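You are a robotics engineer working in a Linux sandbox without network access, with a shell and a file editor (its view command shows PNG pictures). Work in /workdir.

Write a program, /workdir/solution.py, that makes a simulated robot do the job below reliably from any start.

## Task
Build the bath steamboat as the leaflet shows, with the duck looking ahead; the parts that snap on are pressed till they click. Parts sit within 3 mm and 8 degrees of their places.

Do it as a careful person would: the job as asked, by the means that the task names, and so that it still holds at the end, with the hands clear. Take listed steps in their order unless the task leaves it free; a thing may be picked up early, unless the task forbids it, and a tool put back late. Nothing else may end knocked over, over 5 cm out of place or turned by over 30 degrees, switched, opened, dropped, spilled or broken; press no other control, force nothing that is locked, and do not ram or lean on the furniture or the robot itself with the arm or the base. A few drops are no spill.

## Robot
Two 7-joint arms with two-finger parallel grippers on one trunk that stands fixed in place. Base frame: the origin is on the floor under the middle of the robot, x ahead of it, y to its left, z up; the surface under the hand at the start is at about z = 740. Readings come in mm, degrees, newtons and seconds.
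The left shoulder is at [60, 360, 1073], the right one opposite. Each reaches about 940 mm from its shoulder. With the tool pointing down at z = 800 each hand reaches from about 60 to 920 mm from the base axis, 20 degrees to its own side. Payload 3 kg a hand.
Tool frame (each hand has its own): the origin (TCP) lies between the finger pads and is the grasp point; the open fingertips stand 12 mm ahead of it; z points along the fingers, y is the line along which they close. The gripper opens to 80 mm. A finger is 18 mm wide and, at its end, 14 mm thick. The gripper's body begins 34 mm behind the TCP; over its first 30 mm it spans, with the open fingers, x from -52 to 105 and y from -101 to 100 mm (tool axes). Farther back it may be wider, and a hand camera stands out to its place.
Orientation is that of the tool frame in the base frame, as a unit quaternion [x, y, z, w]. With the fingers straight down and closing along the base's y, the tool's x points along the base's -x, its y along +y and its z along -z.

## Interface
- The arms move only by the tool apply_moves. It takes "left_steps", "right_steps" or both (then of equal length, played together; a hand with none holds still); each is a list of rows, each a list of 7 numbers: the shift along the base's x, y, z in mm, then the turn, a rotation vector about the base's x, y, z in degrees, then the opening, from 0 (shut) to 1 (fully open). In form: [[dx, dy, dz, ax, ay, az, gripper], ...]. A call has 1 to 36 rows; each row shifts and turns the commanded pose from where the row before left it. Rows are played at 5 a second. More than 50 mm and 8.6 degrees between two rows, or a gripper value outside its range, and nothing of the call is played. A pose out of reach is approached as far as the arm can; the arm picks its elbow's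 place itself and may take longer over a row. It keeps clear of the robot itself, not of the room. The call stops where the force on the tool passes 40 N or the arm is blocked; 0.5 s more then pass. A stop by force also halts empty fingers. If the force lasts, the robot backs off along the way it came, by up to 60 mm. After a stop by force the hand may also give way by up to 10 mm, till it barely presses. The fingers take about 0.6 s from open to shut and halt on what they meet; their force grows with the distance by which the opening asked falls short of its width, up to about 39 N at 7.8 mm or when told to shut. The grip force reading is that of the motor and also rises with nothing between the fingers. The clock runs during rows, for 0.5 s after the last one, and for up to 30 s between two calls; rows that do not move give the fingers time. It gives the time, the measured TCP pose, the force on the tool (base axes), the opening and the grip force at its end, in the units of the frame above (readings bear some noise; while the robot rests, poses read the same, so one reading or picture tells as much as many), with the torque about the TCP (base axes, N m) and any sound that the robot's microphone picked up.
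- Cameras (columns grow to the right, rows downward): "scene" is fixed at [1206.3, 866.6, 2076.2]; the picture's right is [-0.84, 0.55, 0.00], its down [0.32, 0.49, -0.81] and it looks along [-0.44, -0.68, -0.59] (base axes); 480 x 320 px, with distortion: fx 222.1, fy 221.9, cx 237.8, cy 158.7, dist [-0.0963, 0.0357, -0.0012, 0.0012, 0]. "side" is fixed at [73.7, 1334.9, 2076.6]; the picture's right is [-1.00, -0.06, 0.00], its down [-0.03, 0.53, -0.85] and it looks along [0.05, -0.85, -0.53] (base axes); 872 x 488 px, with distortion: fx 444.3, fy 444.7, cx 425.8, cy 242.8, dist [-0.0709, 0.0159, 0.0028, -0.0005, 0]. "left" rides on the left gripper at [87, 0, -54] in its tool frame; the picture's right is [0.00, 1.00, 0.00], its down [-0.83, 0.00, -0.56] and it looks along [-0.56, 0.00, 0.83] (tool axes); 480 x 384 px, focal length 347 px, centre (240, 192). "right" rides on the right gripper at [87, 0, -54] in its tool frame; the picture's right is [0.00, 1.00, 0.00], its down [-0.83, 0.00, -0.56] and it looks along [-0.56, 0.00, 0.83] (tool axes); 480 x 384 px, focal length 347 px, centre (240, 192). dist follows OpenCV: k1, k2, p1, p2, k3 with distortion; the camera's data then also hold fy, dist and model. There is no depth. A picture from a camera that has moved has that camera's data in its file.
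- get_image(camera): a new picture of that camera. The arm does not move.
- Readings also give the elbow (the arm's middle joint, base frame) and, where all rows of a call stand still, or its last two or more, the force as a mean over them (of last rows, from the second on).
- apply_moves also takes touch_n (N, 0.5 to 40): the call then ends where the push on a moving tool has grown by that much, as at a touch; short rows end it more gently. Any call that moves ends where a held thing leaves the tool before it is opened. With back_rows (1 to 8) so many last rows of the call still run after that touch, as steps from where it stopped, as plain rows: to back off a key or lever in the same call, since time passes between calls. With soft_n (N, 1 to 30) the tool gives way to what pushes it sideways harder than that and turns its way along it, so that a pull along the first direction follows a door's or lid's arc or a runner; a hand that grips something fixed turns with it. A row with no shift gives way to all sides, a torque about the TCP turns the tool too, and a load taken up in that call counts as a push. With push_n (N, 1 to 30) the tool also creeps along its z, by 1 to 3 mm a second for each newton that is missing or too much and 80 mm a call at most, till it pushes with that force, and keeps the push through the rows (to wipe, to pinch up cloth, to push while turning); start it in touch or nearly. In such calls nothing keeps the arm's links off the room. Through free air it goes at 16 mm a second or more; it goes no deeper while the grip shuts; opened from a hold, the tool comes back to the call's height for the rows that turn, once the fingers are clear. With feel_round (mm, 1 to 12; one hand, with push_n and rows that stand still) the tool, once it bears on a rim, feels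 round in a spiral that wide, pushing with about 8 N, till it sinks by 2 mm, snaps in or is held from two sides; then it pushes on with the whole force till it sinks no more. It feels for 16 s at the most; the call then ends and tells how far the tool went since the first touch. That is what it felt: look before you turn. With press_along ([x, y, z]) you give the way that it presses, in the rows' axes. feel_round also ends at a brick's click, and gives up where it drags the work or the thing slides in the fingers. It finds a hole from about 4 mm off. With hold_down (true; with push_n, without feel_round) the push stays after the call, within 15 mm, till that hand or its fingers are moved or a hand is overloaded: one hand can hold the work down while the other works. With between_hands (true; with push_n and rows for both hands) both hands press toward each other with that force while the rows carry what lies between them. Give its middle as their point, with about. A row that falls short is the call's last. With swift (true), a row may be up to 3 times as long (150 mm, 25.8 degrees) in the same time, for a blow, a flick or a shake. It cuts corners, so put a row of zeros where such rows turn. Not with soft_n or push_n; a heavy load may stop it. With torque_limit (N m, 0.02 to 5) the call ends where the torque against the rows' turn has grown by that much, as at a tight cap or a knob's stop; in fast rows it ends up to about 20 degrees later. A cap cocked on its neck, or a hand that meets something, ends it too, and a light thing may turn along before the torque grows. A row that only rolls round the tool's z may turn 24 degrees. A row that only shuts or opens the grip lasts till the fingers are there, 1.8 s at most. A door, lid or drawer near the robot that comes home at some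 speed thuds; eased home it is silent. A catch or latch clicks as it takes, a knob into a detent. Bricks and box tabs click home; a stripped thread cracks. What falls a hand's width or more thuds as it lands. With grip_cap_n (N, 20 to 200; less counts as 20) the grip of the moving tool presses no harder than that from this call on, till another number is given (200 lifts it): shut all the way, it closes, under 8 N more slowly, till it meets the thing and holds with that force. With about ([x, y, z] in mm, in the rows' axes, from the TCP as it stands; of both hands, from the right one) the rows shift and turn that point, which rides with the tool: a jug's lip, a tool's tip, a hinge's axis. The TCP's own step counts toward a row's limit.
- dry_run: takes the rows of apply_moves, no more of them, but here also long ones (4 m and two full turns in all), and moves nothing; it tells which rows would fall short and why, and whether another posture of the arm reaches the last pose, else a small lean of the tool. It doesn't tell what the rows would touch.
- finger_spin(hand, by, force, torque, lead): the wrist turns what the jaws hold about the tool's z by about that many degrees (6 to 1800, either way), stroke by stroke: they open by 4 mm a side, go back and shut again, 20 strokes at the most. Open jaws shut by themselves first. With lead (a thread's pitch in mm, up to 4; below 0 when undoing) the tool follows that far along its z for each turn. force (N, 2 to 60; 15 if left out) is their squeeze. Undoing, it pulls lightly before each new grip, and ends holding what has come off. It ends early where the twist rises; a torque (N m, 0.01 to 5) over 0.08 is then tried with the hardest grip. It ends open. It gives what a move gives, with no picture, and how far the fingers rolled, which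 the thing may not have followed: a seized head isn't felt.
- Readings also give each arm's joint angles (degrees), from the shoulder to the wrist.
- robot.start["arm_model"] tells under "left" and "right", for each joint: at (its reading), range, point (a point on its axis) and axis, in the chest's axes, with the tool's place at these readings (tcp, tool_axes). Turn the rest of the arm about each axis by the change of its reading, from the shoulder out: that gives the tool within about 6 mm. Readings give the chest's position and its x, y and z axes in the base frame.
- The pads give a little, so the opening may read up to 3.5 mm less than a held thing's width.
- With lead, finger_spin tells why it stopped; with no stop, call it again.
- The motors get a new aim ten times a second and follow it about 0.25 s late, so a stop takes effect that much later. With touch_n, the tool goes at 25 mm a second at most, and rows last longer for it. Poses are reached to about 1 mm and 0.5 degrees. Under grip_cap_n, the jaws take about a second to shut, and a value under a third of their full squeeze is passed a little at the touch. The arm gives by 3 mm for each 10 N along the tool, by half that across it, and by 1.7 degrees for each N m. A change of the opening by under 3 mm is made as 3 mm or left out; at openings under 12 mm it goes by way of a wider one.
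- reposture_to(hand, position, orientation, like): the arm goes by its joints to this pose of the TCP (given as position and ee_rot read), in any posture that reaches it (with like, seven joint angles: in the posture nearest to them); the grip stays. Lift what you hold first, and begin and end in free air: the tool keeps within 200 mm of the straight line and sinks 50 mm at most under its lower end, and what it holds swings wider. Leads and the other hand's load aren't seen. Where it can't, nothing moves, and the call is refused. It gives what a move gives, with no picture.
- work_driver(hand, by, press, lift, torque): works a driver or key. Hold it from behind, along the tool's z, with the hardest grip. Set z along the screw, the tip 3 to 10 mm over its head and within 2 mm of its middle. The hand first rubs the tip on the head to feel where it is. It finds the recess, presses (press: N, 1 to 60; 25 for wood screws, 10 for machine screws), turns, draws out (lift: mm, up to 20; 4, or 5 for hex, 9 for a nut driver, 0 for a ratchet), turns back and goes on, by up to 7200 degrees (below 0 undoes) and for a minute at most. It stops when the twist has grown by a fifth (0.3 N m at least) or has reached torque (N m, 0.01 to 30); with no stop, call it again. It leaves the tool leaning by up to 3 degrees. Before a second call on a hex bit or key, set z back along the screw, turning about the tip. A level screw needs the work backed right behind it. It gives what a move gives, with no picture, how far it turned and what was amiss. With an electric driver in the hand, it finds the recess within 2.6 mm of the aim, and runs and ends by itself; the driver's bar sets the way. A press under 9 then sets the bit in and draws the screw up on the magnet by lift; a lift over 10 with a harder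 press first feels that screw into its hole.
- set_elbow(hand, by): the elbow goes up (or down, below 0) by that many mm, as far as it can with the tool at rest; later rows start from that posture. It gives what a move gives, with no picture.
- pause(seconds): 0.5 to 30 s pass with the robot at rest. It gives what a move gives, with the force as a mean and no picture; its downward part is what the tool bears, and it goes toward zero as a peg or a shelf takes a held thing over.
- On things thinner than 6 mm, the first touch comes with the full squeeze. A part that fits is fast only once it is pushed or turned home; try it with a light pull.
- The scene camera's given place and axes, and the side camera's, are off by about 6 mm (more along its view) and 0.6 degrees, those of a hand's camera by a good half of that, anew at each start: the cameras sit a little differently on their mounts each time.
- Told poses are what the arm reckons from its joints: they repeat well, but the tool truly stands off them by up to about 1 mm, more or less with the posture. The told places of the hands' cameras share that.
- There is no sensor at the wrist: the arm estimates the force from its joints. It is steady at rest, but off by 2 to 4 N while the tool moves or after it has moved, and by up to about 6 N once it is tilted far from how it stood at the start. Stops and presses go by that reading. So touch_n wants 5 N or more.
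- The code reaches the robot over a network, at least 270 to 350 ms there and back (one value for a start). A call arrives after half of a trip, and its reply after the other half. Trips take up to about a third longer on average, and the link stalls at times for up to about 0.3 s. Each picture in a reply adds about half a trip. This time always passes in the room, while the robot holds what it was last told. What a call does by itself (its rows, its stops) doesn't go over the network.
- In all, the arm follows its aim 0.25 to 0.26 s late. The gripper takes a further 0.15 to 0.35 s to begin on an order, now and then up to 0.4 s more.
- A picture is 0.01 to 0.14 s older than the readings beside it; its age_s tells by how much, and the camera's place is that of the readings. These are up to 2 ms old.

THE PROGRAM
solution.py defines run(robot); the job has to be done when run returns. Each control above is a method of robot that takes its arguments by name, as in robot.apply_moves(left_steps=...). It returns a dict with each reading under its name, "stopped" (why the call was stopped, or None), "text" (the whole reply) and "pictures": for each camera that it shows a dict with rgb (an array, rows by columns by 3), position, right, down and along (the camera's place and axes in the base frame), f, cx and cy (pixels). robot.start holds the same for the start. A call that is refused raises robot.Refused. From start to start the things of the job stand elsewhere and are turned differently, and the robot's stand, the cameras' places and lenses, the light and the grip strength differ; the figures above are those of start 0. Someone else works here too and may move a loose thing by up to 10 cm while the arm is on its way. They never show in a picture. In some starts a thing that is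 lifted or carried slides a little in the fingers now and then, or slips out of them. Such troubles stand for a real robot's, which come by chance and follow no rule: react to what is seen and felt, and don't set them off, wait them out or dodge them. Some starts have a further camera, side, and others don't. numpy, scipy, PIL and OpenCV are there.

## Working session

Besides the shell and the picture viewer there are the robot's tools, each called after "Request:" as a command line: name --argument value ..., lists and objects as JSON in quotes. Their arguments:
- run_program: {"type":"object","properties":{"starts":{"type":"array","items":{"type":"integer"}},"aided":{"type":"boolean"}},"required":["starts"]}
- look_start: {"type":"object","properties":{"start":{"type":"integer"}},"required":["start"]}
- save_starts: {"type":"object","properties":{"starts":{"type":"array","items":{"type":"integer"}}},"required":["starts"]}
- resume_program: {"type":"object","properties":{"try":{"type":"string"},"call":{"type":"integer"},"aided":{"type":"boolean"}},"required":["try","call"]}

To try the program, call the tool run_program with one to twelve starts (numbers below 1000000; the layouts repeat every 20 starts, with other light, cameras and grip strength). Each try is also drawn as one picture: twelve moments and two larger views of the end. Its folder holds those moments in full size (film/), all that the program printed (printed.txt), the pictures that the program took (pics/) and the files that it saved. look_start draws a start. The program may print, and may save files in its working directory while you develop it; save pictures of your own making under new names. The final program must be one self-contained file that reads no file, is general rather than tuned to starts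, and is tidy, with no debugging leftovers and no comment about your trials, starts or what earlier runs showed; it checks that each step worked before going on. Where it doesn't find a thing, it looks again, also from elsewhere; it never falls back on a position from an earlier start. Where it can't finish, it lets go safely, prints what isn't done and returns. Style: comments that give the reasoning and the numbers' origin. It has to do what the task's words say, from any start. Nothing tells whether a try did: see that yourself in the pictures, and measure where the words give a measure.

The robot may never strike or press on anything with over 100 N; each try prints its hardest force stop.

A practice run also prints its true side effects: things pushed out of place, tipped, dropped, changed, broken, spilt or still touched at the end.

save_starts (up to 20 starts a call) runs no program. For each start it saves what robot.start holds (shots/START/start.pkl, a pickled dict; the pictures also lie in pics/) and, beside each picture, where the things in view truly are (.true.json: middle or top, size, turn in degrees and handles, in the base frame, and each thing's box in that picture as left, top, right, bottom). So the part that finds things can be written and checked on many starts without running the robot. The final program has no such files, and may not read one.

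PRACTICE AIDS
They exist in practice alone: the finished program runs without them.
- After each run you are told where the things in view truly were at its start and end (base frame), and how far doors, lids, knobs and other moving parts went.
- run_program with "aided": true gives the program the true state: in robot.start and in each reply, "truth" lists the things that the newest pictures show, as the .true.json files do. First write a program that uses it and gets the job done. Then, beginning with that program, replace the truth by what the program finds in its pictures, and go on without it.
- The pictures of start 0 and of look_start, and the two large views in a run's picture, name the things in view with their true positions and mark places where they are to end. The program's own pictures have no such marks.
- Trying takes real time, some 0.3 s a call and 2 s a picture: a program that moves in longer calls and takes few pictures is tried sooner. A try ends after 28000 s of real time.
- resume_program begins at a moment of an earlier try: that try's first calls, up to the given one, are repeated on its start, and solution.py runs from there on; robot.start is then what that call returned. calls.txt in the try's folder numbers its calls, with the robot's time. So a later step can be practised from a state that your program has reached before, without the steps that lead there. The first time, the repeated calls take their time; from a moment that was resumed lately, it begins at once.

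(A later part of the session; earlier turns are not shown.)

```bash
cd /workdir; cat src/e_plan.py
```

```text
# ======================================================================================
# Planning: which arm takes a part how, and where it puts it. Choices are ranked by costs
# that stand for risk: 0 is comfortable, 3 is about as risky as one more regrasp.
# ======================================================================================

REGRASP = 3.0
BACK = 62.0                   # from this far back along the tool's z, the camera has the grasp point in mid-picture
HAND_GAP = 5.0                # between an open finger and a part that is handed over

# Where on the pad (x, z) the part is met. Near the floor only the pad's lowest corner gets down to it.
ON_PAD = np.array([(0, z) for z in (-4, 0, 3, 5.5, 7.5, 9, 10)] + [
    (side * x, z) for side in BOTH for x, z in ((3, 2), (3, 5.5), (3, 8), (5, 5.5), (5, 7.5), (5, 9), (6.5, 7), (6.5, 9.5))])

# A grip: the tool's pose in the part's frame and the width between the pads, the same two before the
# fingers close, a cost, and the number of the aim, which grips share if they differ only in the place on the pad.
GRIP = [('pose', 'd', (4, 4)), ('width', 'd'), ('start', 'd', (4, 4)), ('span', 'd'), ('cost', 'd'), ('aim', 'i')]
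# kind 'home' or 'table': the goal is the part's pose. Kind 'hand': the goal is the other hand's grip.
Leg = collections.namedtuple('Leg', 'cost arm grip kind goal', defaults=[None] * 4)
Stroke = collections.namedtuple('Stroke', 'cost opening start end drags')


def excess(value, unit_of_cost):
    return (np.maximum(value, 0) / unit_of_cost) ** 2


def closing_lines(hold, up):
    """The lines along which the fingers can close on a hold, as (line, twist).

    One line is made level for the way the part lies now, since near the floor a slant would keep one finger
    too high. Where there is no room for it, the hand may come twisted and turn the part as it closes."""
    if hold.across is None:
        lines = [turn(Z, angle)[:3, 0] for angle in range(0, 180, 15)]
        level = unit(np.cross(up, Z)) if abs(up[2]) < 0.9 else None
    else:
        lines = [hold.across]
        level = unit(hold.across - up * (up @ hold.across)) if abs(up @ hold.across) < 0.4 else None
    twists = [] if level is None else [0, -6, 6, -13, 13] + [-25, 25, -40, 40] * (hold.width < 20)
    return [(side * across, twist) for side in BOTH for across, twist in
            [*zip(lines, itertools.repeat(0)), *zip(itertools.repeat(level), twists)]]


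def grips_for(part, up):
    """All grips on a part that lies with this side up (in its own frame)."""
    pitches = np.array([turn(Y, pitch) for pitch in np.arange(0, 360, 7.5)])
    margin = np.minimum(9 - abs(ON_PAD[:, 0]), 12 - ON_PAD[:, 1])
    grips, count = [], itertools.count()
    for hold in HOLDS[part]:
        backs = np.array([shift(-x, 0, -z - hold.lead) for x, z in ON_PAD])
        for across, twist in closing_lines(hold, up):
            side = unit(np.cross(across, X if abs(across[2]) > 0.5 else -Z))
            twisted = shift(*hold.point) @ turn(up, twist) @ inv(shift(*hold.point))
            skew = np.radians(abs(twist) + (0 if hold.across is None else angle_between(abs(across), hold.across)))
            widest = hold.width / np.cos(skew) + 21 * np.tan(skew) + 1.6
            for aim in pose(hold.point, np.c_[side, across, np.cross(side, across)]) @ pitches:
                if twist and aim[:3, 2] @ up > -0.6:
                    continue
                x, y, z = (apply(inv(twisted @ aim), part.skin(2.5)) - backs[:, None, :3, 3]).transpose(2, 0, 1)
                spans = 2 * (abs(y) * ((abs(y) < widest / 2 + 35) & (z < 13) & (abs(x) < 10.5))).max(1)
                at_palm = ((z < -43) | (z < -31) & (abs(x) < 23)).any(1)
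                cost, number = hold.cost + bool(twist) + excess(np.degrees(skew), 22) + excess(8 - margin, 4), next(count)
                grips += [(aim @ backs[k], hold.width, twisted @ aim @ backs[k], max(spans[k] - 0.8, hold.width), cost[k], number)
                          for k in np.flatnonzero((spans < widest) & ~at_palm)]
    return np.rec.array(grips, dtype=GRIP)


class Room:
    """What stands on the table, as maps of heights with ever wider margins round the things."""
    MARGINS = (1.5, 3, 6, 12)
    GAPS = {2: 1.2, 4: 0.3, 7: 0}                   # between an open finger and the part, with their costs

    def __init__(self, table, things):
        self.table, heights = table, table.heights.copy()
        for shape, T in things:
            raise_heights(heights, shape, T)
        self.heights, standing = heights, np.where(heights > table.ground, heights, 0)
        self.free = COARSE.distance_to(COARSE.taken_from(cv2.dilate(standing, FINE.disc(2))) > 0)
        self.maps = np.array([np.maximum(table.ground + 0.3, cv2.dilate(standing, FINE.disc(margin)) + min(margin, 3) * 0.7)
                              for margin in self.MARGINS], 'f')
        self.wide = cv2.dilate(COARSE.taken_from(self.maps[-1]), COARSE.disc(40))

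    def headroom(self, tools, cloud, maps, openings=None):
        """For each map and each of the tool's poses: how far the cloud's lowest point is above the map."""
        result = np.zeros((len(maps), len(tools)))
        for first in range(0, len(tools), 500):
            some = slice(first, first + 500)
            points = np.repeat(cloud[None].astype('f'), len(tools[some]), axis=0)
            if openings is not None:
                points[..., 1] += np.where(cloud[:, 1] < 0, -0.5, 0.5) * openings[some, None]
            points = points @ tools[some, :3, :3].transpose(0, 2, 1).astype('f') + tools[some, None, :3, 3].astype('f')
            at = np.ravel_multi_index(FINE.index(points), FINE.size)
            result[:, some] = [(points[..., 2] - heights.take(at)).min(1) for heights in maps]
        return result

    def clearance(self, tools, load=np.zeros((0, 3))):
        """How far the hand and its load are above all that stands within 50 mm of them."""
        points = np.vstack([HAND_CLOUD, load]) @ tools[:, :3, :3].transpose(0, 2, 1) + tools[:, None, :3, 3]
        return (points[..., 2] - np.maximum(self.wide[COARSE.index(points)], TABLE)).min(1)

    def finger_costs(self, tools, widths):
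        """The cost of having the fingers round a part at these poses, and the best opening to come and go with."""
        costs, worst = [], np.zeros(len(tools))
        for gap_, cost in self.GAPS.items():
            ok = np.isfinite(worst) & (widths + 2 * gap_ <= WIDEST)
            tight = self.headroom(tools[ok], FINGER_CLOUD, self.maps, widths[ok] + 2 * gap_) < 0
            worst[~ok] = np.inf
            worst[ok] = np.maximum(worst[ok], np.select(tight, [np.inf, 2, 0.5, 0.1]))
            costs.append(worst + cost)
        return np.min(costs, axis=0), widths + 2 * np.array(list(self.GAPS))[np.argmin(costs, axis=0)]

    def palm_costs(self, tools):
        """The cost of having the rest of the hand at these poses and on the way there."""
        tight = [self.headroom(tools @ shift(z=-back), PALM.skin(10), self.maps[2:]) < 3 for back in (0, BACK / 2)]
        return np.select(np.any(tight, axis=0), [np.inf, 0.7])

    def arm_costs(self, arm, tools):
        """The cost of reaching these poses: the arm is soft when nearly straight (elbow at 27 degrees)."""
        costs = np.full(len(tools), np.inf)
        near_enough = np.linalg.norm(tools[:, :3, 3] - 200 * tools[:, :3, 2] - arm.chain.shoulder, axis=1) < 830
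        if near_enough.any():
            joints, miss = arm.chain.solve(tools[near_enough])
            wrist = arm.chain.forward(joints)[2][:, 4]
            spare = np.array([arm.chain.room(joints), joints[:, 3] - 27, wrist[:, 2] - self.wide[COARSE.index(wrist)]])
            cost = excess(np.subtract([[25], [45], [110]], spare), np.array([[10], [20], [20]])).sum(0)
            possible = (miss < 1) & (spare > [[6], [9], [75]]).all(0)
            costs[near_enough] = np.where(possible, cost + excess(25 - joints[:, 5], 20), np.inf)
        return costs

    def costs(self, arms, places, grips):
        """The cost of holding a part, for each arm, each place of the part and each grip."""
        costs = np.full((len(arms), len(places), len(grips)), np.inf)
        # The fingers close along a fairly level line and point more or less down.
        upward = np.einsum('pi,gij->jpg', places[:, 2, :3], grips.pose[:, :3, :3])
        place, grip = np.nonzero((abs(upward[1]) < 0.35) & (upward[2] < -0.08))
        tools = places[place] @ grips.pose[grip]
        _, some, same = np.unique(np.c_[place, grips.aim[grip]], axis=0, return_index=True, return_inverse=True)
        reach = np.array([self.arm_costs(arm, tools[some])[same.ravel()] for arm in arms])
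        cost = np.where(np.isfinite(reach).any(0), excess(angle_between(tools[:, :3, 2], -Z), 45), np.inf)
        ok = np.isfinite(cost)
        cost[ok] += self.finger_costs(tools[ok], grips.width[grip[ok]])[0]
        ok = np.isfinite(cost)
        cost[ok] += self.palm_costs(tools[ok])
        costs[:, place, grip] = reach + cost
        return costs

    def spots(self, shoulder, count=3):
        """Places on the table or a tray with much room round them, within easy reach."""
        places = COARSE.points(0)
        places[..., 2] = COARSE.taken_from(self.table.ground)
        score = (excess(100 - self.free, 25) + excess(100 - self.table.inland, 20)
                 + excess(np.linalg.norm((places - shoulder)[..., :2], axis=2) - 600, 70))
        score[(self.free < 40) | (self.table.inland < 45)] = np.inf
        found = []
        while len(found) < count and np.isfinite(score.min()):
            found.append(places.reshape(-1, 3)[score.argmin()])
            score[np.linalg.norm(places - found[-1], axis=2) < 80] = np.inf
        return found


FINGER_CLOUD = np.vstack([(Shape(finger_solids(0)[:3]).skin(4) + 0.01 * Y) * [1, side, 1] for side in BOTH])
HAND_CLOUD = np.vstack([PALM.skin(20), fingers(WIDEST).corners, fingers(0).corners])


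def thinned(costs, grips, most, each=3):
    """The numbers of the cheapest grips, no more than `each` for one aim."""
    taken, order = collections.Counter(), []
    for k in np.argsort(costs)[:np.isfinite(costs).sum()]:
        taken[grips.aim[k]] += 1
        if taken[grips.aim[k]] <= each:
            order.append(k)
    return np.array(order[:most], int)


def laid(part, rest, spot, yaw):
    """The pose of a part that is 1 mm short of lying on this spot."""
    T = turn(Z, yaw) @ rest @ shift(*-part.middle)
    return shift(*spot) @ shift(z=1 - apply(T, part.corners)[:, 2].min()) @ T


@functools.lru_cache(None)
def swept_fingers(width):
    """The room that the fingers need to open from a grip and draw back."""
    inner = np.array([[1, 0, 1]])
    return Shape([(colour, np.vstack([points, points * inner + np.sign(points * Y) * width / 2]))
                  for colour, points in finger_solids(width + 2 * HAND_GAP)], spacing=100)


def clash_costs(givers, takers):
    """For each pair of grips on one part: the cost of having both hands there at once."""
    costs = np.full((len(takers), len(givers)), np.inf)
    palm = PALM.skin(14)[PALM.skin(14)[:, 2] > -140]
    for k, giver in enumerate(givers):
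        for j, place in enumerate(inv(giver.pose) @ takers.pose):
            if place[2, 2] < 0.2:                     # the hands come from well apart
                own, tips = swept_fingers(giver.width), apply(place, swept_fingers(takers.width[j]).skin(4))
                fine = own.depths(tips).min()
                if fine > 2:
                    body = apply(place, palm)
                    rough = min(PALM.depths(np.vstack([tips, body])).min(), own.depths(body).min())
                    costs[j, k] = excess(6 - fine, 3) + excess(20 - rough, 9) if rough > 7 else np.inf
    return costs


class Planner:
    """Finds the legs by which a part gets to one of the goals, which have the given costs."""

    def __init__(self, room, arms, part, T, goals, goal_costs=0.0):
        self.room, self.arms, self.part, self.start = room, arms, part, T
        self.goals, self.goal_costs = np.array(goals), np.reshape(goal_costs, (-1, 1))
        self.grips = grips_for(part, T[2, :3])
        self.plain = self.grips[(self.grips.pose == self.grips.start).all((1, 2))]
        # A part is put down as it lies now, or on another of its sides.
        self.rests = [pose(axes=T[:3, :3]) if T[2, :3] @ part.twin_near(rest, T)[2, :3] > 0.8 else rest for rest in part.rests]

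    def first_leg(self, failed=()):
        """The best way to go on from where the part lies. `failed` lists legs that did not work."""
        coming = self.grips.copy()
        coming.pose, coming.width = coming.start, coming.span
        costs = self.room.costs(self.arms, self.start[None], coming)[:, 0] + self.grips.cost
        for leg in failed:
            alike = (self.grips.start[:, :3, :3] * leg.grip.start[:3, :3]).sum((1, 2)) > 2.9
            costs[self.arms.index(leg.arm), alike] += REGRASP / 2
        some = thinned(costs.min(0), self.grips, 250)
        return self.best(self.grips[some], costs[:, some])

    def held_leg(self, arm, grip):
        """The best way to go on for an arm that holds the part."""
        return self.best(np.rec.array([tuple(grip)], dtype=GRIP), np.array([[0 if a is arm else np.inf] for a in self.arms]))

    def best(self, grips, so_far):
        ways = [(0, 'home', self.homing), (REGRASP, 'hand', self.handing)]
        ways += [(REGRASP * (1.3 if k < self.part.usual else 3), 'table', functools.partial(self.laying, rest))
                 for k, rest in enumerate(self.rests) if self.part is not MAST or abs(rest[2, 2]) < 0.5]
        leg = Leg(np.inf)
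        for toll, kind, way in ways:
            # What is left to do after a regrasp costs about 1 at the least.
            some = so_far.min(0) + toll + bool(toll) * (REGRASP if kind == 'table' and leg.kind == 'hand' else 1) < leg.cost
            if some.any():
                goals, costs = way(grips[some])
                costs = costs + so_far[:, None, some] + toll
                if costs.min(initial=np.inf) < leg.cost:
                    arm, goal, grip = np.unravel_index(costs.argmin(), costs.shape)
                    leg = Leg(costs.min(), self.arms[arm], grips[some][grip], kind, goals[goal])
        return leg

    # Each of the three ways gives its goals, and the costs to the end for each arm, goal and grip.

    def homing(self, grips):
        # A leaning hand swerves when it presses, since the arm is softer along the tool than across it.
        lean = angle_between(np.einsum('pij,gj->pgi', self.goals[:, :3, :3], grips.pose[:, :3, 2]), -Z)
        presses = self.part in STEPS and STEPS[self.part].snaps
        costs = self.room.costs(self.arms, self.goals, grips)
        return self.goals, costs + self.goal_costs + excess(lean, 12 if presses else 25)

    def takers(self):
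        """Good grips for the last leg, and their costs for each arm."""
        grips = self.plain[angle_between(self.plain.pose[:, :3, 2] @ self.goals[0, :3, :3].T, -Z) < 10]
        costs = self.homing(grips)[1].min(1) + grips.cost if len(self.goals) < ROUND else np.tile(grips.cost, (2, 1))
        some = thinned(costs.min(0) + angle_between(grips.pose[:, :3, 2], -Z) / 20, grips, 100, each=2)
        return grips[some], costs[:, some]

    def handing(self, grips):
        takers, costs = self.takers
        return takers, clash_costs(grips, takers) + costs[::-1, :, None]

    @functools.lru_cache(8)
    def places(self, rest):
        """Poses in which the part can be put down with this side up, and the costs from there on."""
        shoulder = min((arm.chain.shoulder for arm in self.arms), key=lambda at: np.linalg.norm(at - self.start[:3, 3]))
        places = np.array([laid(self.part, np.array(rest), spot, yaw)
                           for spot in self.room.spots(shoulder) for yaw in range(0, 360, 30)]).reshape(-1, 4, 4)
        lying = shift(z=-1) @ places
        sample_ = self.room.costs(self.arms, lying[:12:4], self.plain).min((0, 1), initial=np.inf)
        grips = self.plain[thinned(sample_ + self.plain.cost, self.plain, 80)]
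        onward = self.homing(grips)[1].min(1)
        if onward.min(initial=np.inf) > REGRASP:
            onward = np.minimum(onward, REGRASP + self.handing(grips)[1].min(1, initial=np.inf))
        costs = self.room.costs(self.arms, lying, grips) + (onward + grips.cost)[:, None]
        return places, costs.min((0, 2), initial=np.inf)

    def laying(self, rest, grips):
        places, onward = self.places(tuple(map(tuple, rest)))
        return places, self.room.costs(self.arms, places, grips) + onward[:, None]

    def meeting(self, giver, giving, taking):
        """Where and how to hold the part out to the other hand: both hands lean apart like a V,
        low over a clear piece of table, so that a part that slips has not far to fall."""
        taker = self.arms[self.arms[0] is giver]
        up, apart = unit(-giving[:3, 2] - taking[:3, 2]), unit(taking[:3, 2] - giving[:3, 2])
        apart *= np.sign(giver.chain.shoulder[1])
        level = inv(pose((giving[:3, 3] + taking[:3, 3]) / 2, np.c_[np.cross(apart, up), apart, up]))
        turns = np.array([turn(Z, yaw) @ turn(Y, lean) @ turn(X, bias) @ level
                          for yaw in (-40, -20, 0, 20, 40) for lean in (0, -25) for bias in (-15, 0, 15)])
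        spots = np.array(list(itertools.product(range(600, 800, 60), range(-240, 241, 60), TABLE + np.array([80, 120, 170]))))
        at = COARSE.index(spots)
        safety = excess(120 - self.room.table.inland[at], 25) + excess(50 - self.room.free[at], 50) + (spots[:, 2] - TABLE) / 80
        poses = np.array([shift(*spot) @ turns for spot in spots]).reshape(-1, 4, 4)
        costs = np.repeat(safety, len(turns))
        for arm, grip in ((giver, giving), (taker, taking)):
            for back in (0, BACK + 40):
                ok = np.isfinite(costs)
                tools = poses[ok] @ grip @ shift(z=-back)
                costs[ok] += self.room.arm_costs(arm, tools) / 2
                low = self.room.headroom(tools, HAND_CLOUD, self.room.maps[3:])[0]
                costs[ok] += np.where(low > 15, excess(35 - low, 25), np.inf)
        if np.isinf(costs.min()):
            raise Trouble('there is no room to hand the part over')
        return poses[costs.argmin()], costs.min()


def free_runs(tools, openings, ways, points, grow):
    """How far each tool goes along its way till a fingertip, grown by so much, meets each of the points."""
    local = np.float32((points - tools[:, None, :3, 3]) @ tools[:, :3, :3])
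    rates = np.float32(ways[:, None] @ tools[:, :3, :3] + 1e-9)
    runs = np.full(local.shape[:2], np.inf)
    for side in BOTH:
        crossings = (local - np.float32(openings[:, None, None] / 2 * side * Y)) / rates
        faces = np.array([[-8.8 - grow, -grow * side, -50], [8.8 + grow, (14.5 + grow) * side, 12 + grow]], 'f')
        crossings = crossings - faces[:, None, None] / rates
        enter, leave = crossings.min(0).max(2), crossings.max(0).min(2)
        runs = np.where(enter < leave, np.minimum(runs, enter), runs)
    return runs


class Strokes:
    """Strokes of the fingertips that take a part to where it has more room and is in easier reach.

    They push it from behind or, since that needs less reach, drag it along by pressing on its top."""
    dice = np.random.default_rng(0)

    def __init__(self, room, arms, part, T):
        self.room, self.skin = room, apply(T, part.skin(3))
        self.middle = self.skin.mean(0)
        self.arm = min(arms, key=lambda arm: np.linalg.norm(self.middle - arm.chain.shoulder))
        self.tops = np.zeros(FINE.size, 'f')
        raise_heights(self.tops, part, T)
        self.ridges = self.skin[self.skin[:, 2] > cv2.dilate(self.tops, FINE.disc(3))[FINE.index(self.skin)] - 0.7]
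        # The hand's turns, with odds by how easily the arm gets to the part's near end in them.
        near_end = self.skin[np.linalg.norm(self.skin - self.arm.chain.shoulder, axis=1).argmin()] + 8 * Z
        self.turns = np.array([shift(*near_end) @ turn(Z, yaw) @ turn(Y, pitch) @ turn(X, roll) @ DOWN
                               for yaw in range(0, 360, 10) for pitch in range(-48, 49, 8) for roll in (-10, 0, 10)])
        self.odds = 1 / (1 + room.arm_costs(self.arm, self.turns))

    def best(self):
        """The best of many strokes that are drawn at random, or None."""
        found = []
        for _ in range(6 * self.odds.any()):
            if len(found) < 200:
                found += self.drawn(4000, drags=False) + self.drawn(1000, drags=True)
        log('strokes', len(found), sum(stroke.drags for stroke in found))
        return min(found, key=lambda stroke: stroke.cost, default=None)

    def drawn(self, count, drags):
        """Those of so many random strokes that can be made and are of use."""
        room, skin, dice = self.room, self.skin, self.dice
        tools, openings = dice.choice(self.turns, count, p=self.odds / self.odds.sum()), dice.choice([0, 0, 40, WIDEST], count)
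        ways, far = unit(dice.normal(size=(count, 3)) * (X + Y)), dice.uniform(15, 45 if drags else 90, count)
        # The middle of one fingertip's lowest edge is put on the part.
        touch = dice.choice(self.ridges, count) if drags else dice.choice(skin, count) + dice.normal(size=(count, 3)) * (5, 5, 0)
        tips = np.c_[-8.8 * np.sign(tools[:, 2, 0].round(3)), dice.choice(BOTH, count) * (openings / 2 + 7), np.full(count, 12)]
        tools[:, :3, 3] = touch - np.einsum('kij,kj->ki', tools[:, :3, :3], tips)

        def moved(by):
            result = tools.copy()
            result[:, :3, 3] += np.clip(by, -200, 200)[:, None] * ways
            return result

        def headroom(*runs):
            return np.min([room.headroom(moved(run), FINGER_CLOUD, room.maps[:1], openings)[0] for run in runs], axis=0)
        if drags:
            first = np.zeros(count)
            good = (headroom(*np.linspace(0, far, 4)) > 1) & (room.headroom(tools, FINGER_CLOUD, [self.tops], openings)[0] > -1)
        else:
            # A push begins just behind the part, and keeps as low as it can all the way.
            tools[:, 2, 3] -= headroom(0 * far) + 5
            tools = moved(free_runs(tools, openings, ways, skin, 2 if np.ptp(skin[:, 2]) < 25 else 12).min(1) - 2)
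            tools[:, 2, 3] -= headroom(*np.linspace(0, far + 10, 7)) - 0.7
            runs = free_runs(tools, openings, ways, skin, -1.5)
            first, sideways = runs.min(1), np.cross(Z, ways)
            good = (first > 2) & (first < 20)
            # A push on both sides of the part's middle acts in line with it.
            aside = np.ma.array(sideways @ (skin - self.middle).T, mask=~(runs < first[:, None] + 1.5))
            touch = skin[runs.argmin(1)]
            touch += sideways * (np.ma.clip(np.zeros(count), aside.min(1), aside.max(1)).filled(0) - (sideways * (touch - self.middle)).sum(1))[:, None]
        gains = np.zeros(count)
        gains[good] = np.min([self.gains(touch[good] + off * np.cross(Z, ways[good]), ways[good] * far[good, None], drags)
                              for off in (-2.5, 2.5)], axis=0)
        good = gains > 0.2
        ends = tools[good], moved(first + far)[good]
        costs = ((excess(angle_between(tools[:, :3, 2], -Z), 70) + first / 20 + far / 100 - gains * (0.4 if drags else 1))[good]
                 + np.max([room.palm_costs(end) + room.arm_costs(self.arm, end) / 4 for end in ends], axis=0))
        return [Stroke(*stroke, drags) for stroke in zip(costs, openings[good], *ends) if np.isfinite(stroke[0])]

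    def gains(self, touches, shifts, drags):
        """What is gained if these points of the part are taken along by so much.

        The part slides and turns as if its friction acted 18 mm from its middle (points are complex numbers
        here). It slips off a pushing finger once it has turned by 45 degrees."""
        skin, lever, step = (np.atleast_2d(points) @ [1, 1j, 0] for points in (self.skin - self.middle, touches - self.middle, shifts / 12))
        middle, angle, blocked = np.full(len(step), self.middle @ [1, 1j, 0]), np.zeros(len(step)), []
        for k in range(13):
            points = middle[:, None] + np.exp(1j * angle)[:, None] * skin
            points = np.dstack([points.real, points.imag])
            blocked.append((self.room.heights[FINE.index(points)] > self.skin[:, 2] + 2.5).mean(1))
            if k == 0:
                before = self.trouble(points)
            arm, step = lever * np.exp(1j * angle), step * (drags | (abs(angle) < np.pi / 4))
            turned = (step * arm.conj()).imag / (18 ** 2 + abs(arm) ** 2)
            middle, angle = middle + step - 1j * turned * arm, angle + turned
        return np.where(np.max(blocked, axis=0) > blocked[0] + 0.04, 0, before - self.trouble(points))

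    def trouble(self, points):
        at, reach = COARSE.index(points), np.linalg.norm(points.mean(1) - self.arm.chain.shoulder[:2], axis=1)
        return (excess(25 - self.room.free[at], 8).mean(1) + excess(100 - self.room.table.inland[at].min(1), 35)
                + excess(reach - 740, 50))


def berths(room, arms, places):
    """Places for the hull with their costs, the best first; and the cost of the place where it is.

    Each seat should be in easy reach of the arm that is nearer to its part. The boat grows 170 mm
    tall, so it should keep a hand's half width from the parts that go on late."""
    hull = places[HULL]
    poses = np.array([hull] + [shift(x, y, TABLE) @ turn(Z, yaw) for yaw in range(0, 360, 15)
                               for x in range(540, 800, 20) for y in range(-240, 241, 20)])
    outline = COARSE.index(HULL.skin(15) @ poses[:, :3, :3].transpose(0, 2, 1) + poses[:, None, :3, 3])
    free, inland = room.free[outline].min(1), room.table.inland[outline].min(1)
    costs = excess(35 - free, 12) + excess(70 - inland, 20)
    for part in STEPS:
        lies = apply(places[part], part.middle)
        shoulder = min((arm.chain.shoulder for arm in arms), key=lambda at: np.linalg.norm(at - lies))
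        seats = (poses @ part.seat)[:, :2, 3]
        costs += excess(np.linalg.norm(seats - shoulder[:2], axis=1) - 660, 120)
        along, beside = np.einsum('pi,pij->jp', lies[:2] - poses[:, :2, 3], poses[:, :2, :2])
        costs += excess(110 - np.hypot(np.maximum(abs(along) - 110, 0), np.maximum(abs(beside) - 40, 0)), 40)
    stay, costs = costs[0], np.where((free > 12) & (inland > 30), costs, np.inf)
    best = np.argsort(costs)[:40]
    return poses[best], costs[best], stay
```

```bash
cd /workdir; cat src/f_scene.py src/g_job.py
```

```text
# ======================================================================================
# Keeping track of where everything is
# ======================================================================================

CLEAR = 28.0                  # air under the hand and its load while it travels
CLOSE = (6, 4, 2.5, 1.5, 1)   # the reaches of a fit to a thing whose place is known to a few mm
# The big and plain parts are looked for first, so that they can't be taken for the small ones.
SEARCH_ORDER = [DECK, CABIN, WHEEL, MOTOR, DUCK, HOUSE, ROOF, RING, *STACKS, WINDER, BALLAST, MAST]
# Rounds of looks over one arm's half of the table: the camera's x, its ys, its height and its lean outward.
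SURVEYS = [(690, (490, 290, 90), 400, 7), (780, (580, 400, 220, 40), 340, 0), (560, (500, 300, 100), 330, 25)]
CAMERA_LEAN = 34              # the camera looks this far off the tool's z
# How a hand may be turned to look at something, best first: yaw from the arm's bearing, and pitch.
FROM_ABOVE = [(0, -25), (90, -30), (-90, -30), (0, -10), (150, -45), (0, 10), (0, 25)]
FROM_ASIDE = [(90, 0), (-70, 0), (45, 10), (-40, 20), (0, 30)]


def aimed(target, yaw, pitch, distance):
    """The tool's pose from which its camera has the target in mid-picture."""
    R = turn(Z, yaw) @ turn(Y, -pitch) @ DOWN
    return shift(*(target - apply(R @ CAMERA, distance * Z))) @ R


class Scene:
    """The arms, the table and the places of the parts, with the looks that keep these up to date."""

    def __init__(self, robot):
        self.arms = [Arm(robot, side) for side in ('left', 'right')]
        self.table = None
        self.places = {}            # of all parts but those that are held or lost
        self.sights = {}            # for each loose part, views that show it as it lies now
        self.built = []

    def things(self, *without):
        return [(part, T) for part, T in self.places.items() if part not in without]

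    def screens(self, *without):
        """All that may hide a part, but for the fingers of the hand that looks."""
        held = [(arm.part, arm.tool @ inv(arm.grip.pose)) for arm in self.arms if arm.part not in (None, *without)]
        return self.table.trays + self.things(*without) + held

    def room(self, *without):
        return Room(self.table, self.things(*without))

    def other(self, arm):
        return self.arms[self.arms[0] is arm]

    def floor(self, points):
        """The height of what a loose part would lie on at these points: table, tray or boat."""
        if self.boat_heights is None:
            self.boat_heights = np.zeros(FINE.size)
            raise_heights(self.boat_heights, Boat(*self.built), self.places[HULL])
        return np.maximum(self.table.floor(points), self.boat_heights[FINE.index(points)])

    def set_boat(self, T):
        self.places.update({part: T @ part.seat for part in (HULL, *self.built)})
        self.boat_heights = None

    def set_loose(self, part, T, views):
        corners = apply(T, part.corners)
        self.places[part] = shift(z=max(0, (self.table.floor(corners) - corners[:, 2]).max())) @ T
        self.sights[part] = [view for view in views if off_centre(view, apply(T, part.middle)) < 0.85][:4]

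    # ---- Getting about ----

    def park(self, arm):
        """Beside the robot, where the other arm never comes."""
        goal = shift(420, 540 * np.sign(arm.chain.shoulder[1]), TABLE + 280) @ DOWN
        if gap(arm.tool, goal)[0] > 20:
            self.travel(arm, goal)

    def fly(self, arm, goal):
        if not self.other(arm).part:
            self.park(self.other(arm))
        self.travel(arm, goal)

    def travel(self, arm, goal):
        """Takes the hand to a pose in free air: straight up, across above everything, and straight down."""
        joints = arm.chain.solve(goal[None])[0][0]
        way = arm.way_to(goal, joints)
        if self.table:
            load = apply(inv(arm.grip.pose), arm.part.skin(10)) if arm.part else np.zeros((0, 3))
            needed = way[:, 2, 3] + CLEAR - self.room().clearance(way, load)
            # No dips on the way, and some lead, since the arm cuts corners.
            needed = cv2.dilate(needed[:, None], np.ones((5, 1)))[:, 0]
            arch = np.minimum(np.maximum.accumulate(needed), np.maximum.accumulate(needed[::-1])[::-1])
            way[:, 2, 3] = np.maximum(way[:, 2, 3], arch)
        step = 25 if arm.part else 40
        rows = [*line(arm.tool, way[0], step), way[0], *paced(way, step), way[-1], *line(way[-1], goal, step)]
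        arm.must(arm.play(rows, rest=1))
        if max(gap(arm.tool, goal)) > 5:             # the arm's own choice of elbow has led it into a limit
            arm.go(shift(z=60) @ arm.tool)
            arm.reposture(shift(z=60) @ way[-1], joints)
        arm.settle(goal, within=2)

    def look_at(self, arms, target, distance, aims):
        """A view of the target by the first of the aims (yaw from the arm's bearing, pitch) that is easy to reach."""
        room, choices = self.room(), []
        for arm in arms:
            bearing = heading(target - arm.chain.shoulder)
            inward = np.sign(arm.chain.shoulder[1])
            tools = np.array([aimed(target, bearing + inward * yaw, pitch, distance) for yaw, pitch in aims])
            tools[:, 2, 3] += np.maximum(CLEAR - room.clearance(tools), 0)
            costs = room.arm_costs(arm, tools) + 0.5 * np.arange(len(aims))
            choices.append((costs.min(), arm, tools[costs.argmin()]))
        cost, arm, tool = min(choices, key=lambda choice: choice[0])
        if np.isinf(cost):
            return []
        arm.opening = arm.opening if arm.part else WIDEST
        self.fly(arm, tool)
        return [arm.look()]

    # ---- Looking for things ----

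    def survey(self, x, ys, height, lean):
        views = []
        for arm, side in zip(self.arms, BOTH):
            arm.opening = arm.opening if arm.part else WIDEST
            for y in ys:
                R = turn(Y, -lean) @ turn(Z, 90 * side) @ turn(Y, CAMERA_LEAN) @ DOWN
                self.fly(arm, shift(x, y * side, TABLE + height) @ R @ shift(*-CAMERA[:3, 3]))
                views.append(arm.look())
            if arm.wood is None:
                arm.wood = wood_colour(views[-len(ys):])
        return views

    def open_eyes(self):
        """Finds the hull, sets both cameras true on it, and finds all the rest."""
        views = []
        for survey in SURVEYS:
            views += self.survey(*survey)
            hull = search(HULL, views, [], lambda points: np.full(len(points), TABLE), lambda point: True)
            if hull is not None:
                break
        else:
            raise Trouble('the hull is not to be seen')
        self.table = Table(views, hull)
        self.set_boat(hull)
        for arm in self.arms[::-1]:
            # Views from three sides tell an error of the camera's mount from an error of the hull's place.
            own = [view for yaw in (-80, 0, 90) for view in self.look_at(
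                [arm], apply(hull, HULL.middle), 260, [(yaw, 0), (yaw, 15), (yaw, -15), (yaw / 2, 15), (yaw / 2, 30)])]
            own += [view for view in views if view.arm is arm and off_centre(view, hull[:3, 3]) < 1]
            hull = fit(HULL, hull, own, near(hull, [20, 20, 3, 0.5, 0.5, 10]), (8, 8, 5, 3, 2, 1.5, 1.5), arm=arm)[0]
            arm.level = shift(z=TABLE - hull[2, 3])
            hull = arm.level @ hull
        self.table = Table(views, hull)
        self.set_boat(hull)
        for part in SEARCH_ORDER:
            self.seek(part, views, fallen=False)
        self.find_lost()

    def seek(self, part, views, fallen=True):
        if part is HULL:
            T = search(Boat(*self.built), views, self.screens(HULL, *self.built), self.table.floor, self.table.holds)
            if T is not None:
                self.set_boat(T)
        else:
            T = search(part, views, self.screens(part), self.floor, self.table.holds, fallen)
            if T is not None:
                self.set_loose(part, T, views)
        return T is not None

    def outlooks(self, spot):
        """Ever wider sets of new views: first round the spot where a thing was last, then of the whole table."""
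        if spot is not None:
            arms = [arm for arm in self.arms if not arm.part]
            for aims in (FROM_ABOVE, FROM_ASIDE):
                yield self.look_at(arms, spot * (X + Y) + TABLE * Z, 300, aims)
        for survey in SURVEYS:
            yield self.survey(*survey)

    def find(self, part, spot=None, views=()):
        """Looks for a part that is not where it was thought to be."""
        for views in itertools.chain([views], self.outlooks(spot)):
            if views and self.seek(part, views):
                return
        raise Trouble(f'the {part.name} is not to be seen')

    def find_lost(self):
        for part in SEARCH_ORDER:
            if part not in self.places and all(arm.part is not part for arm in self.arms):
                self.find(part)

    # ---- Following things whose place is about known ----

    def follow(self, part, view):
        """Brings a loose part's place up to date with a new view. Gives whether it is still there."""
        self.table.follow_trays(view, self.things())
        views, others = [view, *self.sights[part]], self.screens(part)
        T, edges = fit(part, self.places[part], views, resting(self.places[part], part, self.floor), CLOSE, others)
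        matched = Evidence(view, part, others, view.scale(T[:3, 3])).weigh(T)[1]
        log('follow', part, T, self.places[part], edges, matched, view=view, others=others)
        if edges[0] > 0.4 and matched > 0.5:
            self.set_loose(part, T, views)
            return True
        return False

    def inspect(self, part):
        """A close look at a loose part from above."""
        middle = apply(self.places[part], part.middle)
        views = self.look_at([arm for arm in self.arms if not arm.part], middle, 190, FROM_ABOVE)
        if views and not self.follow(part, views[0]):
            self.find(part, middle, views)

    def follow_boat(self, view, *without):
        """The same for the boat."""
        boat, others, T = Boat(*self.built), self.screens(HULL, *self.built, *without), self.places[HULL]
        upright = shift(*T[:2, 3], TABLE) @ turn(Z, heading(T[:3, 0]))
        for reaches in (CLOSE[1:], (14, 10, 8, *CLOSE)):
            T, edges = fit(boat, upright, [view], near(upright, [10, 10, 0.7, 0.3, 0.3, 6]), reaches, others)
            log('boat', boat, T, upright, edges, 0, view=view, others=others)
            if edges[0] > 0.45:
                self.set_boat(T)
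                return True
        return False

    def in_hand(self, arm, view, doubt, frame, start=np.eye(4), reaches=CLOSE[1:]):
        """Fits the held part from a start near where it is thought to be. Gives a score and the grip's pose."""
        others = [(fingers(round(float(self.other(arm).read('grip_width')))), self.other(arm).tool)]
        T0 = view.tool @ start @ inv(arm.grip.pose)
        T, edges = fit(arm.part, T0, [view], near(T0, doubt, frame), reaches, others)
        log('held', arm.part, T, view.tool @ inv(arm.grip.pose), edges, 0, view=view, others=others)
        return edges[0], inv(T) @ view.tool

    def follow_held(self, arm, view):
        """Sees if the part has slid in the fingers.

        One view from so near tells depth and pitch badly, so the pose that was measured when the
        part was taken is kept unless another one suits the picture far better."""
        stays, _ = self.in_hand(arm, view, [0.3] * 6, view.tool, reaches=(1.5, 1))
        if stays < 0.55:
            down = unit(-view.tool[2, :3] * (X + Z))
            score, grip = max((self.in_hand(arm, view, [1.5, 0.5, 1.5, 1, 3, 1], view.tool, shift(*slid * down) @ turn(Y, angle))
                               for slid in (0, 4, 8) for angle in (0, -10, 10)), key=lambda found: found[0])
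            if score > stays + 0.15:
                log('SLID', difference(inv(grip), inv(arm.grip.pose)))
                arm.grip.pose = grip


# ======================================================================================
# The job
# ======================================================================================

TOUCH = 8.0                   # N that count as a touch; the reading is off by up to 4 N in motion
GIVE = 0.7                    # mm by which the aim has to run ahead of the tool for each N of push


class Job(Scene):

    def approach(self, arm, goal, within=2.5):
        """The last stretch to a grip, in a straight line and ready to stop at a touch."""
        before = goal @ shift(z=-14)
        arm.must(arm.go(before, step=12, touch_n=TOUCH + 4))
        arm.settle(before)
        arm.go(goal, step=3, touch_n=TOUCH, rest=1)
        log('approach', difference(arm.tool, goal), arm.reading['stopped'])
        if gap(arm.tool, goal)[0] > within:
            raise Trouble('the fingers meet something on their way to the part')

    def close(self, arm, part, grip, T):
        """Shuts the fingers on a part that is at T."""
        arm.set_opening(0)
        width = arm.read('grip_width')
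        log('close', width, grip.width)
        if not grip.width - 4.5 < width < grip.width + 3:
            raise Trouble(f'the fingers have closed to {width:.0f} mm, not on the {part.name}')
        # Closing brings the part to the middle and squares it, but does not move it along the pads.
        off = (inv(T @ grip.start) @ arm.tool)[:3, 3] * (X + Z)
        arm.part, arm.grip = part, np.rec.array([tuple(grip)], dtype=GRIP)[0]
        arm.grip.pose = grip.pose @ shift(*off)
        self.places.pop(part, None)

    def let_go(self, arm, opening, back=BACK):
        arm.set_opening(opening)
        arm.part = None
        arm.must(arm.play([*line(arm.tool, arm.tool @ shift(z=-12), 4), *line(arm.tool @ shift(z=-12), arm.tool @ shift(z=-back), 15)], rest=1))

    def make_room(self, part):
        """Pushes a part out of a tight or far place. Gives whether there was a way to."""
        self.inspect(part)
        strokes = Strokes(self.room(part), self.arms, part, self.places[part])
        arm, stroke = strokes.arm, strokes.best()
        log('stroke', part, stroke and np.r_[stroke[:2], stroke[2][:3, 3], stroke[3][:3, 3] - stroke[2][:3, 3], angle_between(stroke[2][:3, 2], -Z), stroke.drags])
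        if stroke is None:
            return False
        _, arm.opening, start, end, drags = stroke
        self.fly(arm, start @ shift(z=-BACK))
        self.approach(arm, start, within=10)
        pressed = shift(z=-5 * GIVE * drags) @ arm.tool
        arm.play([pressed, *line(pressed, shift(*(end - start)[:3, 3]) @ pressed, 4)], touch_n=2 * TOUCH)
        log('stroke end', difference(arm.tool, end), arm.read('wrist_force'), arm.read('joint angles'))
        clear = shift(*3 * unit((start - end)[:3, 3]) + 6 * Z) @ arm.tool
        arm.must(arm.play([clear, *line(clear, clear @ shift(z=-BACK), 15)]))
        self.find(part, self.places.pop(part)[:3, 3] + (end - start)[:3, 3] / 2)
        return True

    def pick(self, part, goals, failed):
        """Takes a part from where it lies. Gives the arm that holds it."""
        def cost_now(leg):
            coming = np.rec.array([tuple(leg.grip)], dtype=GRIP)
            coming.pose, coming.width = coming.start, coming.span
            return self.room(part).costs([leg.arm], self.places[part][None], coming).min()

        for _ in range(5):
            leg = Planner(self.room(part), self.arms, part, self.places[part], *goals()).first_leg(failed)
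            log('plan', part, leg, self.places[part])
            if leg.arm is None:
                raise Trouble(f'no way is seen to take the {part.name}')
            arm, planned = leg.arm, cost_now(leg)
            self.park(self.other(arm))
            arm.opening = min(leg.grip.span + 30, WIDEST)
            hover = self.places[part] @ leg.grip.start @ shift(z=-BACK)
            self.fly(arm, hover)
            view = arm.look()
            if not (self.follow_boat(view) if part is HULL else self.follow(part, view)):
                self.find(part, self.places[part][:3, 3], [view])
                continue
            goal = self.places[part] @ leg.grip.start
            if cost_now(leg) < planned + 1.5 and max(gap(goal @ shift(z=-BACK), hover)) < 15:
                break
        else:
            raise Trouble(f'the {part.name} does not stay where it is seen')
        failed.append(leg)
        arm.set_opening(self.room(part).finger_costs(goal[None], np.array([leg.grip.span]))[1][0])
        arm.go(goal @ shift(z=-BACK))
        self.approach(arm, goal)
        self.close(arm, part, leg.grip, self.places[part])
        # The part still lies as it did, so one view tells where it has been pushed to.
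        pushed = 0.7 + gap(leg.grip.start, leg.grip.pose)[1] / 10
        arm.grip.pose = self.in_hand(arm, arm.look(), [pushed, pushed, 0.2, 0.4, 0.4, 2 * pushed], np.eye(4))[1]
        top = shift(z=40) @ arm.tool
        arm.must(arm.play([*line(arm.tool, shift(z=15) @ arm.tool, 4), *line(shift(z=15) @ arm.tool, top, 12)], rest=1))
        self.follow_held(arm, arm.look())
        failed.pop()
        return arm

    def hand_over(self, giver, planner, grip):
        part, taker = giver.part, self.other(giver)
        meeting, cost = planner.meeting(giver, giver.grip.pose, grip.pose)
        self.fly(giver, meeting @ giver.grip.pose)
        first = giver.look()
        self.follow_held(giver, first)
        T = giver.tool @ inv(giver.grip.pose)
        taker.opening = min(grip.width + 2 * HAND_GAP + 20, WIDEST)
        self.fly(taker, T @ grip.pose @ shift(z=-BACK - 100))
        for back in (BACK, 28):
            taker.must(taker.go(T @ grip.pose @ shift(z=-back), step=20, rest=1))
            view = taker.look()
            T0 = T
            T, edges = fit(part, T, [view, first], near(T, [3, 3, 3, 4, 4, 4]), CLOSE, first.screens)
            log('hand', part, T, T0, edges, 0, view=view, others=first.screens)
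            if back == BACK:
                taker.set_opening(grip.width + 2 * HAND_GAP)
        self.approach(taker, T @ grip.pose)
        self.close(taker, part, grip, T)
        self.let_go(giver, giver.grip.width + 2 * HAND_GAP, BACK + 100)
        self.park(giver)
        taker.grip.pose = self.in_hand(taker, taker.look(), [0.5, 0.5, 0.5, 2, 1, 2], taker.tool)[1]
        return taker

    def put_down(self, arm, T):
        part = arm.part
        self.fly(arm, shift(z=45) @ T @ arm.grip.pose)
        self.follow_held(arm, arm.look())
        goal = T @ arm.grip.pose
        arm.must(arm.go(shift(z=10) @ goal, step=10, touch_n=TOUCH + 4))
        arm.settle(shift(z=10) @ goal)
        arm.go(shift(z=-1.5) @ goal, step=2, touch_n=6, rest=1)
        T = arm.tool @ inv(arm.grip.pose)
        log('put', part, difference(arm.tool, goal), arm.reading['stopped'])
        opening = self.room().finger_costs(arm.tool[None], np.array([arm.grip.width]))[1][0]
        self.set_boat(T) if part is HULL else self.set_loose(part, T, [])
        self.let_go(arm, opening)
        view = arm.look()
        if not (self.follow_boat(view) if part is HULL else self.follow(part, view)):
            self.find(part, T[:3, 3], [view])

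    def seat_seen(self, part, view):
        """Where a part belongs, going by the boat and more closely by the part that it goes onto."""
        if not self.follow_boat(view):
            raise Trouble('the boat is not where it was')
        host = STEPS[part].host
        T = self.places[host]
        if host is not HULL:
            T, edges = fit(host, T, [view], near(T, [0.7, 0.7, 0.2, 0.2, 0.2, 1.5]), CLOSE[2:], self.screens(host))
            log('host', host, T, self.places[host], edges, 0, view=view, others=self.screens(host))
        return T @ inv(host.seat) @ part.seat

    def put_on(self, arm, seat):
        """Brings the held part to its seat and, if it is one that snaps, presses it home."""
        part, step = arm.part, STEPS[arm.part]
        self.fly(arm, shift(z=step.depth + 35) @ seat @ arm.grip.pose)
        for height in (12, 3):
            view = arm.look()
            self.follow_held(arm, view)
            seat = part.twin_near(self.seat_seen(part, view), seat)
            goal = seat @ arm.grip.pose
            arm.must(arm.go(shift(z=step.depth + height) @ goal, step=8, touch_n=TOUCH + 4))
            arm.settle(shift(z=step.depth + height) @ goal, within=0.5)
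        for x, y in [(0, 0), (1.5, 0), (-1.5, 0), (0, 1.5), (0, -1.5), (3, 0), (-3, 0)]:
            tried = shift(*(x * unit(np.cross(goal[:3, 1], Z)) + y * unit(goal[:3, 1] * (X + Y)))) @ goal
            arm.settle(shift(z=step.depth + 2.5) @ tried, within=0.5)
            del arm.heard[:]
            arm.go(shift(z=-1 if step.snaps else 0) @ tried, step=2, touch_n=TOUCH if step.snaps else 6, rest=1)
            left = arm.tool[2, 3] - goal[2, 3]
            log('peck', part, (x, y), difference(arm.tool, tried), arm.read('wrist_force'), arm.heard)
            if left < step.depth - 3:
                break
            arm.go(shift(z=step.depth + 2.5 - left) @ arm.tool)
        else:
            raise Trouble(f'the {part.name} does not go in')
        for force in (26, 34) * step.snaps:
            if 'snap' not in arm.heard:
                self.press(arm, arm.tool[2, 3] - goal[2, 3], force)
                log('press', part, force, difference(arm.tool, goal), arm.read('wrist_force'), arm.heard)
        opening = self.room().finger_costs(goal[None], np.array([arm.grip.width]))[1][0]
        self.let_go(arm, opening)
        self.places[part] = seat
        view = arm.look()
        seat = part.twin_near(self.seat_seen(part, view), seat)
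        T, edges = fit(part, seat, [view], near(seat, [2, 2, 2, 3, 3, 8]), CLOSE, self.screens(part))
        log('seated', part, T, seat, edges, 0, view=view, others=self.screens(part))
        self.built.append(part)
        self.set_boat(self.places[HULL])

    def press(self, arm, left, force):
        start = arm.tool
        aim = shift(z=-left - force * GIVE - 4) @ start
        if not arm.go(aim, step=2, touch_n=force):
            arm.play([nudge(arm.tool, difference(arm.tool, aim))])        # the aim goes back to where the tool is

    def bring(self, part, goals):
        """Takes a part to one of the goals, with as many changes of grip as that needs."""
        failed = []
        for _ in range(6):
            arm = self.pick(part, goals, failed)
            for _ in range(3):
                planner = Planner(self.room(), self.arms, part, arm.tool @ inv(arm.grip.pose), *goals())
                leg = planner.held_leg(arm, arm.grip)
                log('plan', part, leg, arm.tool @ inv(arm.grip.pose))
                if leg.kind != 'hand':
                    break
                arm = self.hand_over(arm, planner, leg.goal)
            if leg.kind == 'home':
                return self.put_down(arm, shift(z=1) @ leg.goal) if part is HULL else self.put_on(arm, leg.goal)
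            if leg.kind != 'table':
                raise Trouble(f'the {part.name} is held awkwardly')
            self.put_down(arm, leg.goal)
        raise Trouble(f'no good grip on the {part.name} is found')

    def build(self):
        self.open_eyes()
        room = self.room(HULL)
        spots, costs, stay = berths(room, self.arms, self.places)
        if Planner(room, self.arms, HULL, self.places[HULL], spots, costs).first_leg().cost < stay:
            self.bring(HULL, lambda: (spots, costs))
        for part in STEPS:
            self.bring(part, lambda: (self.places[HULL] @ part.seat @ part.twins,))
        for arm in self.arms:
            self.park(arm)


def run(robot):
    Job(robot).build()
```

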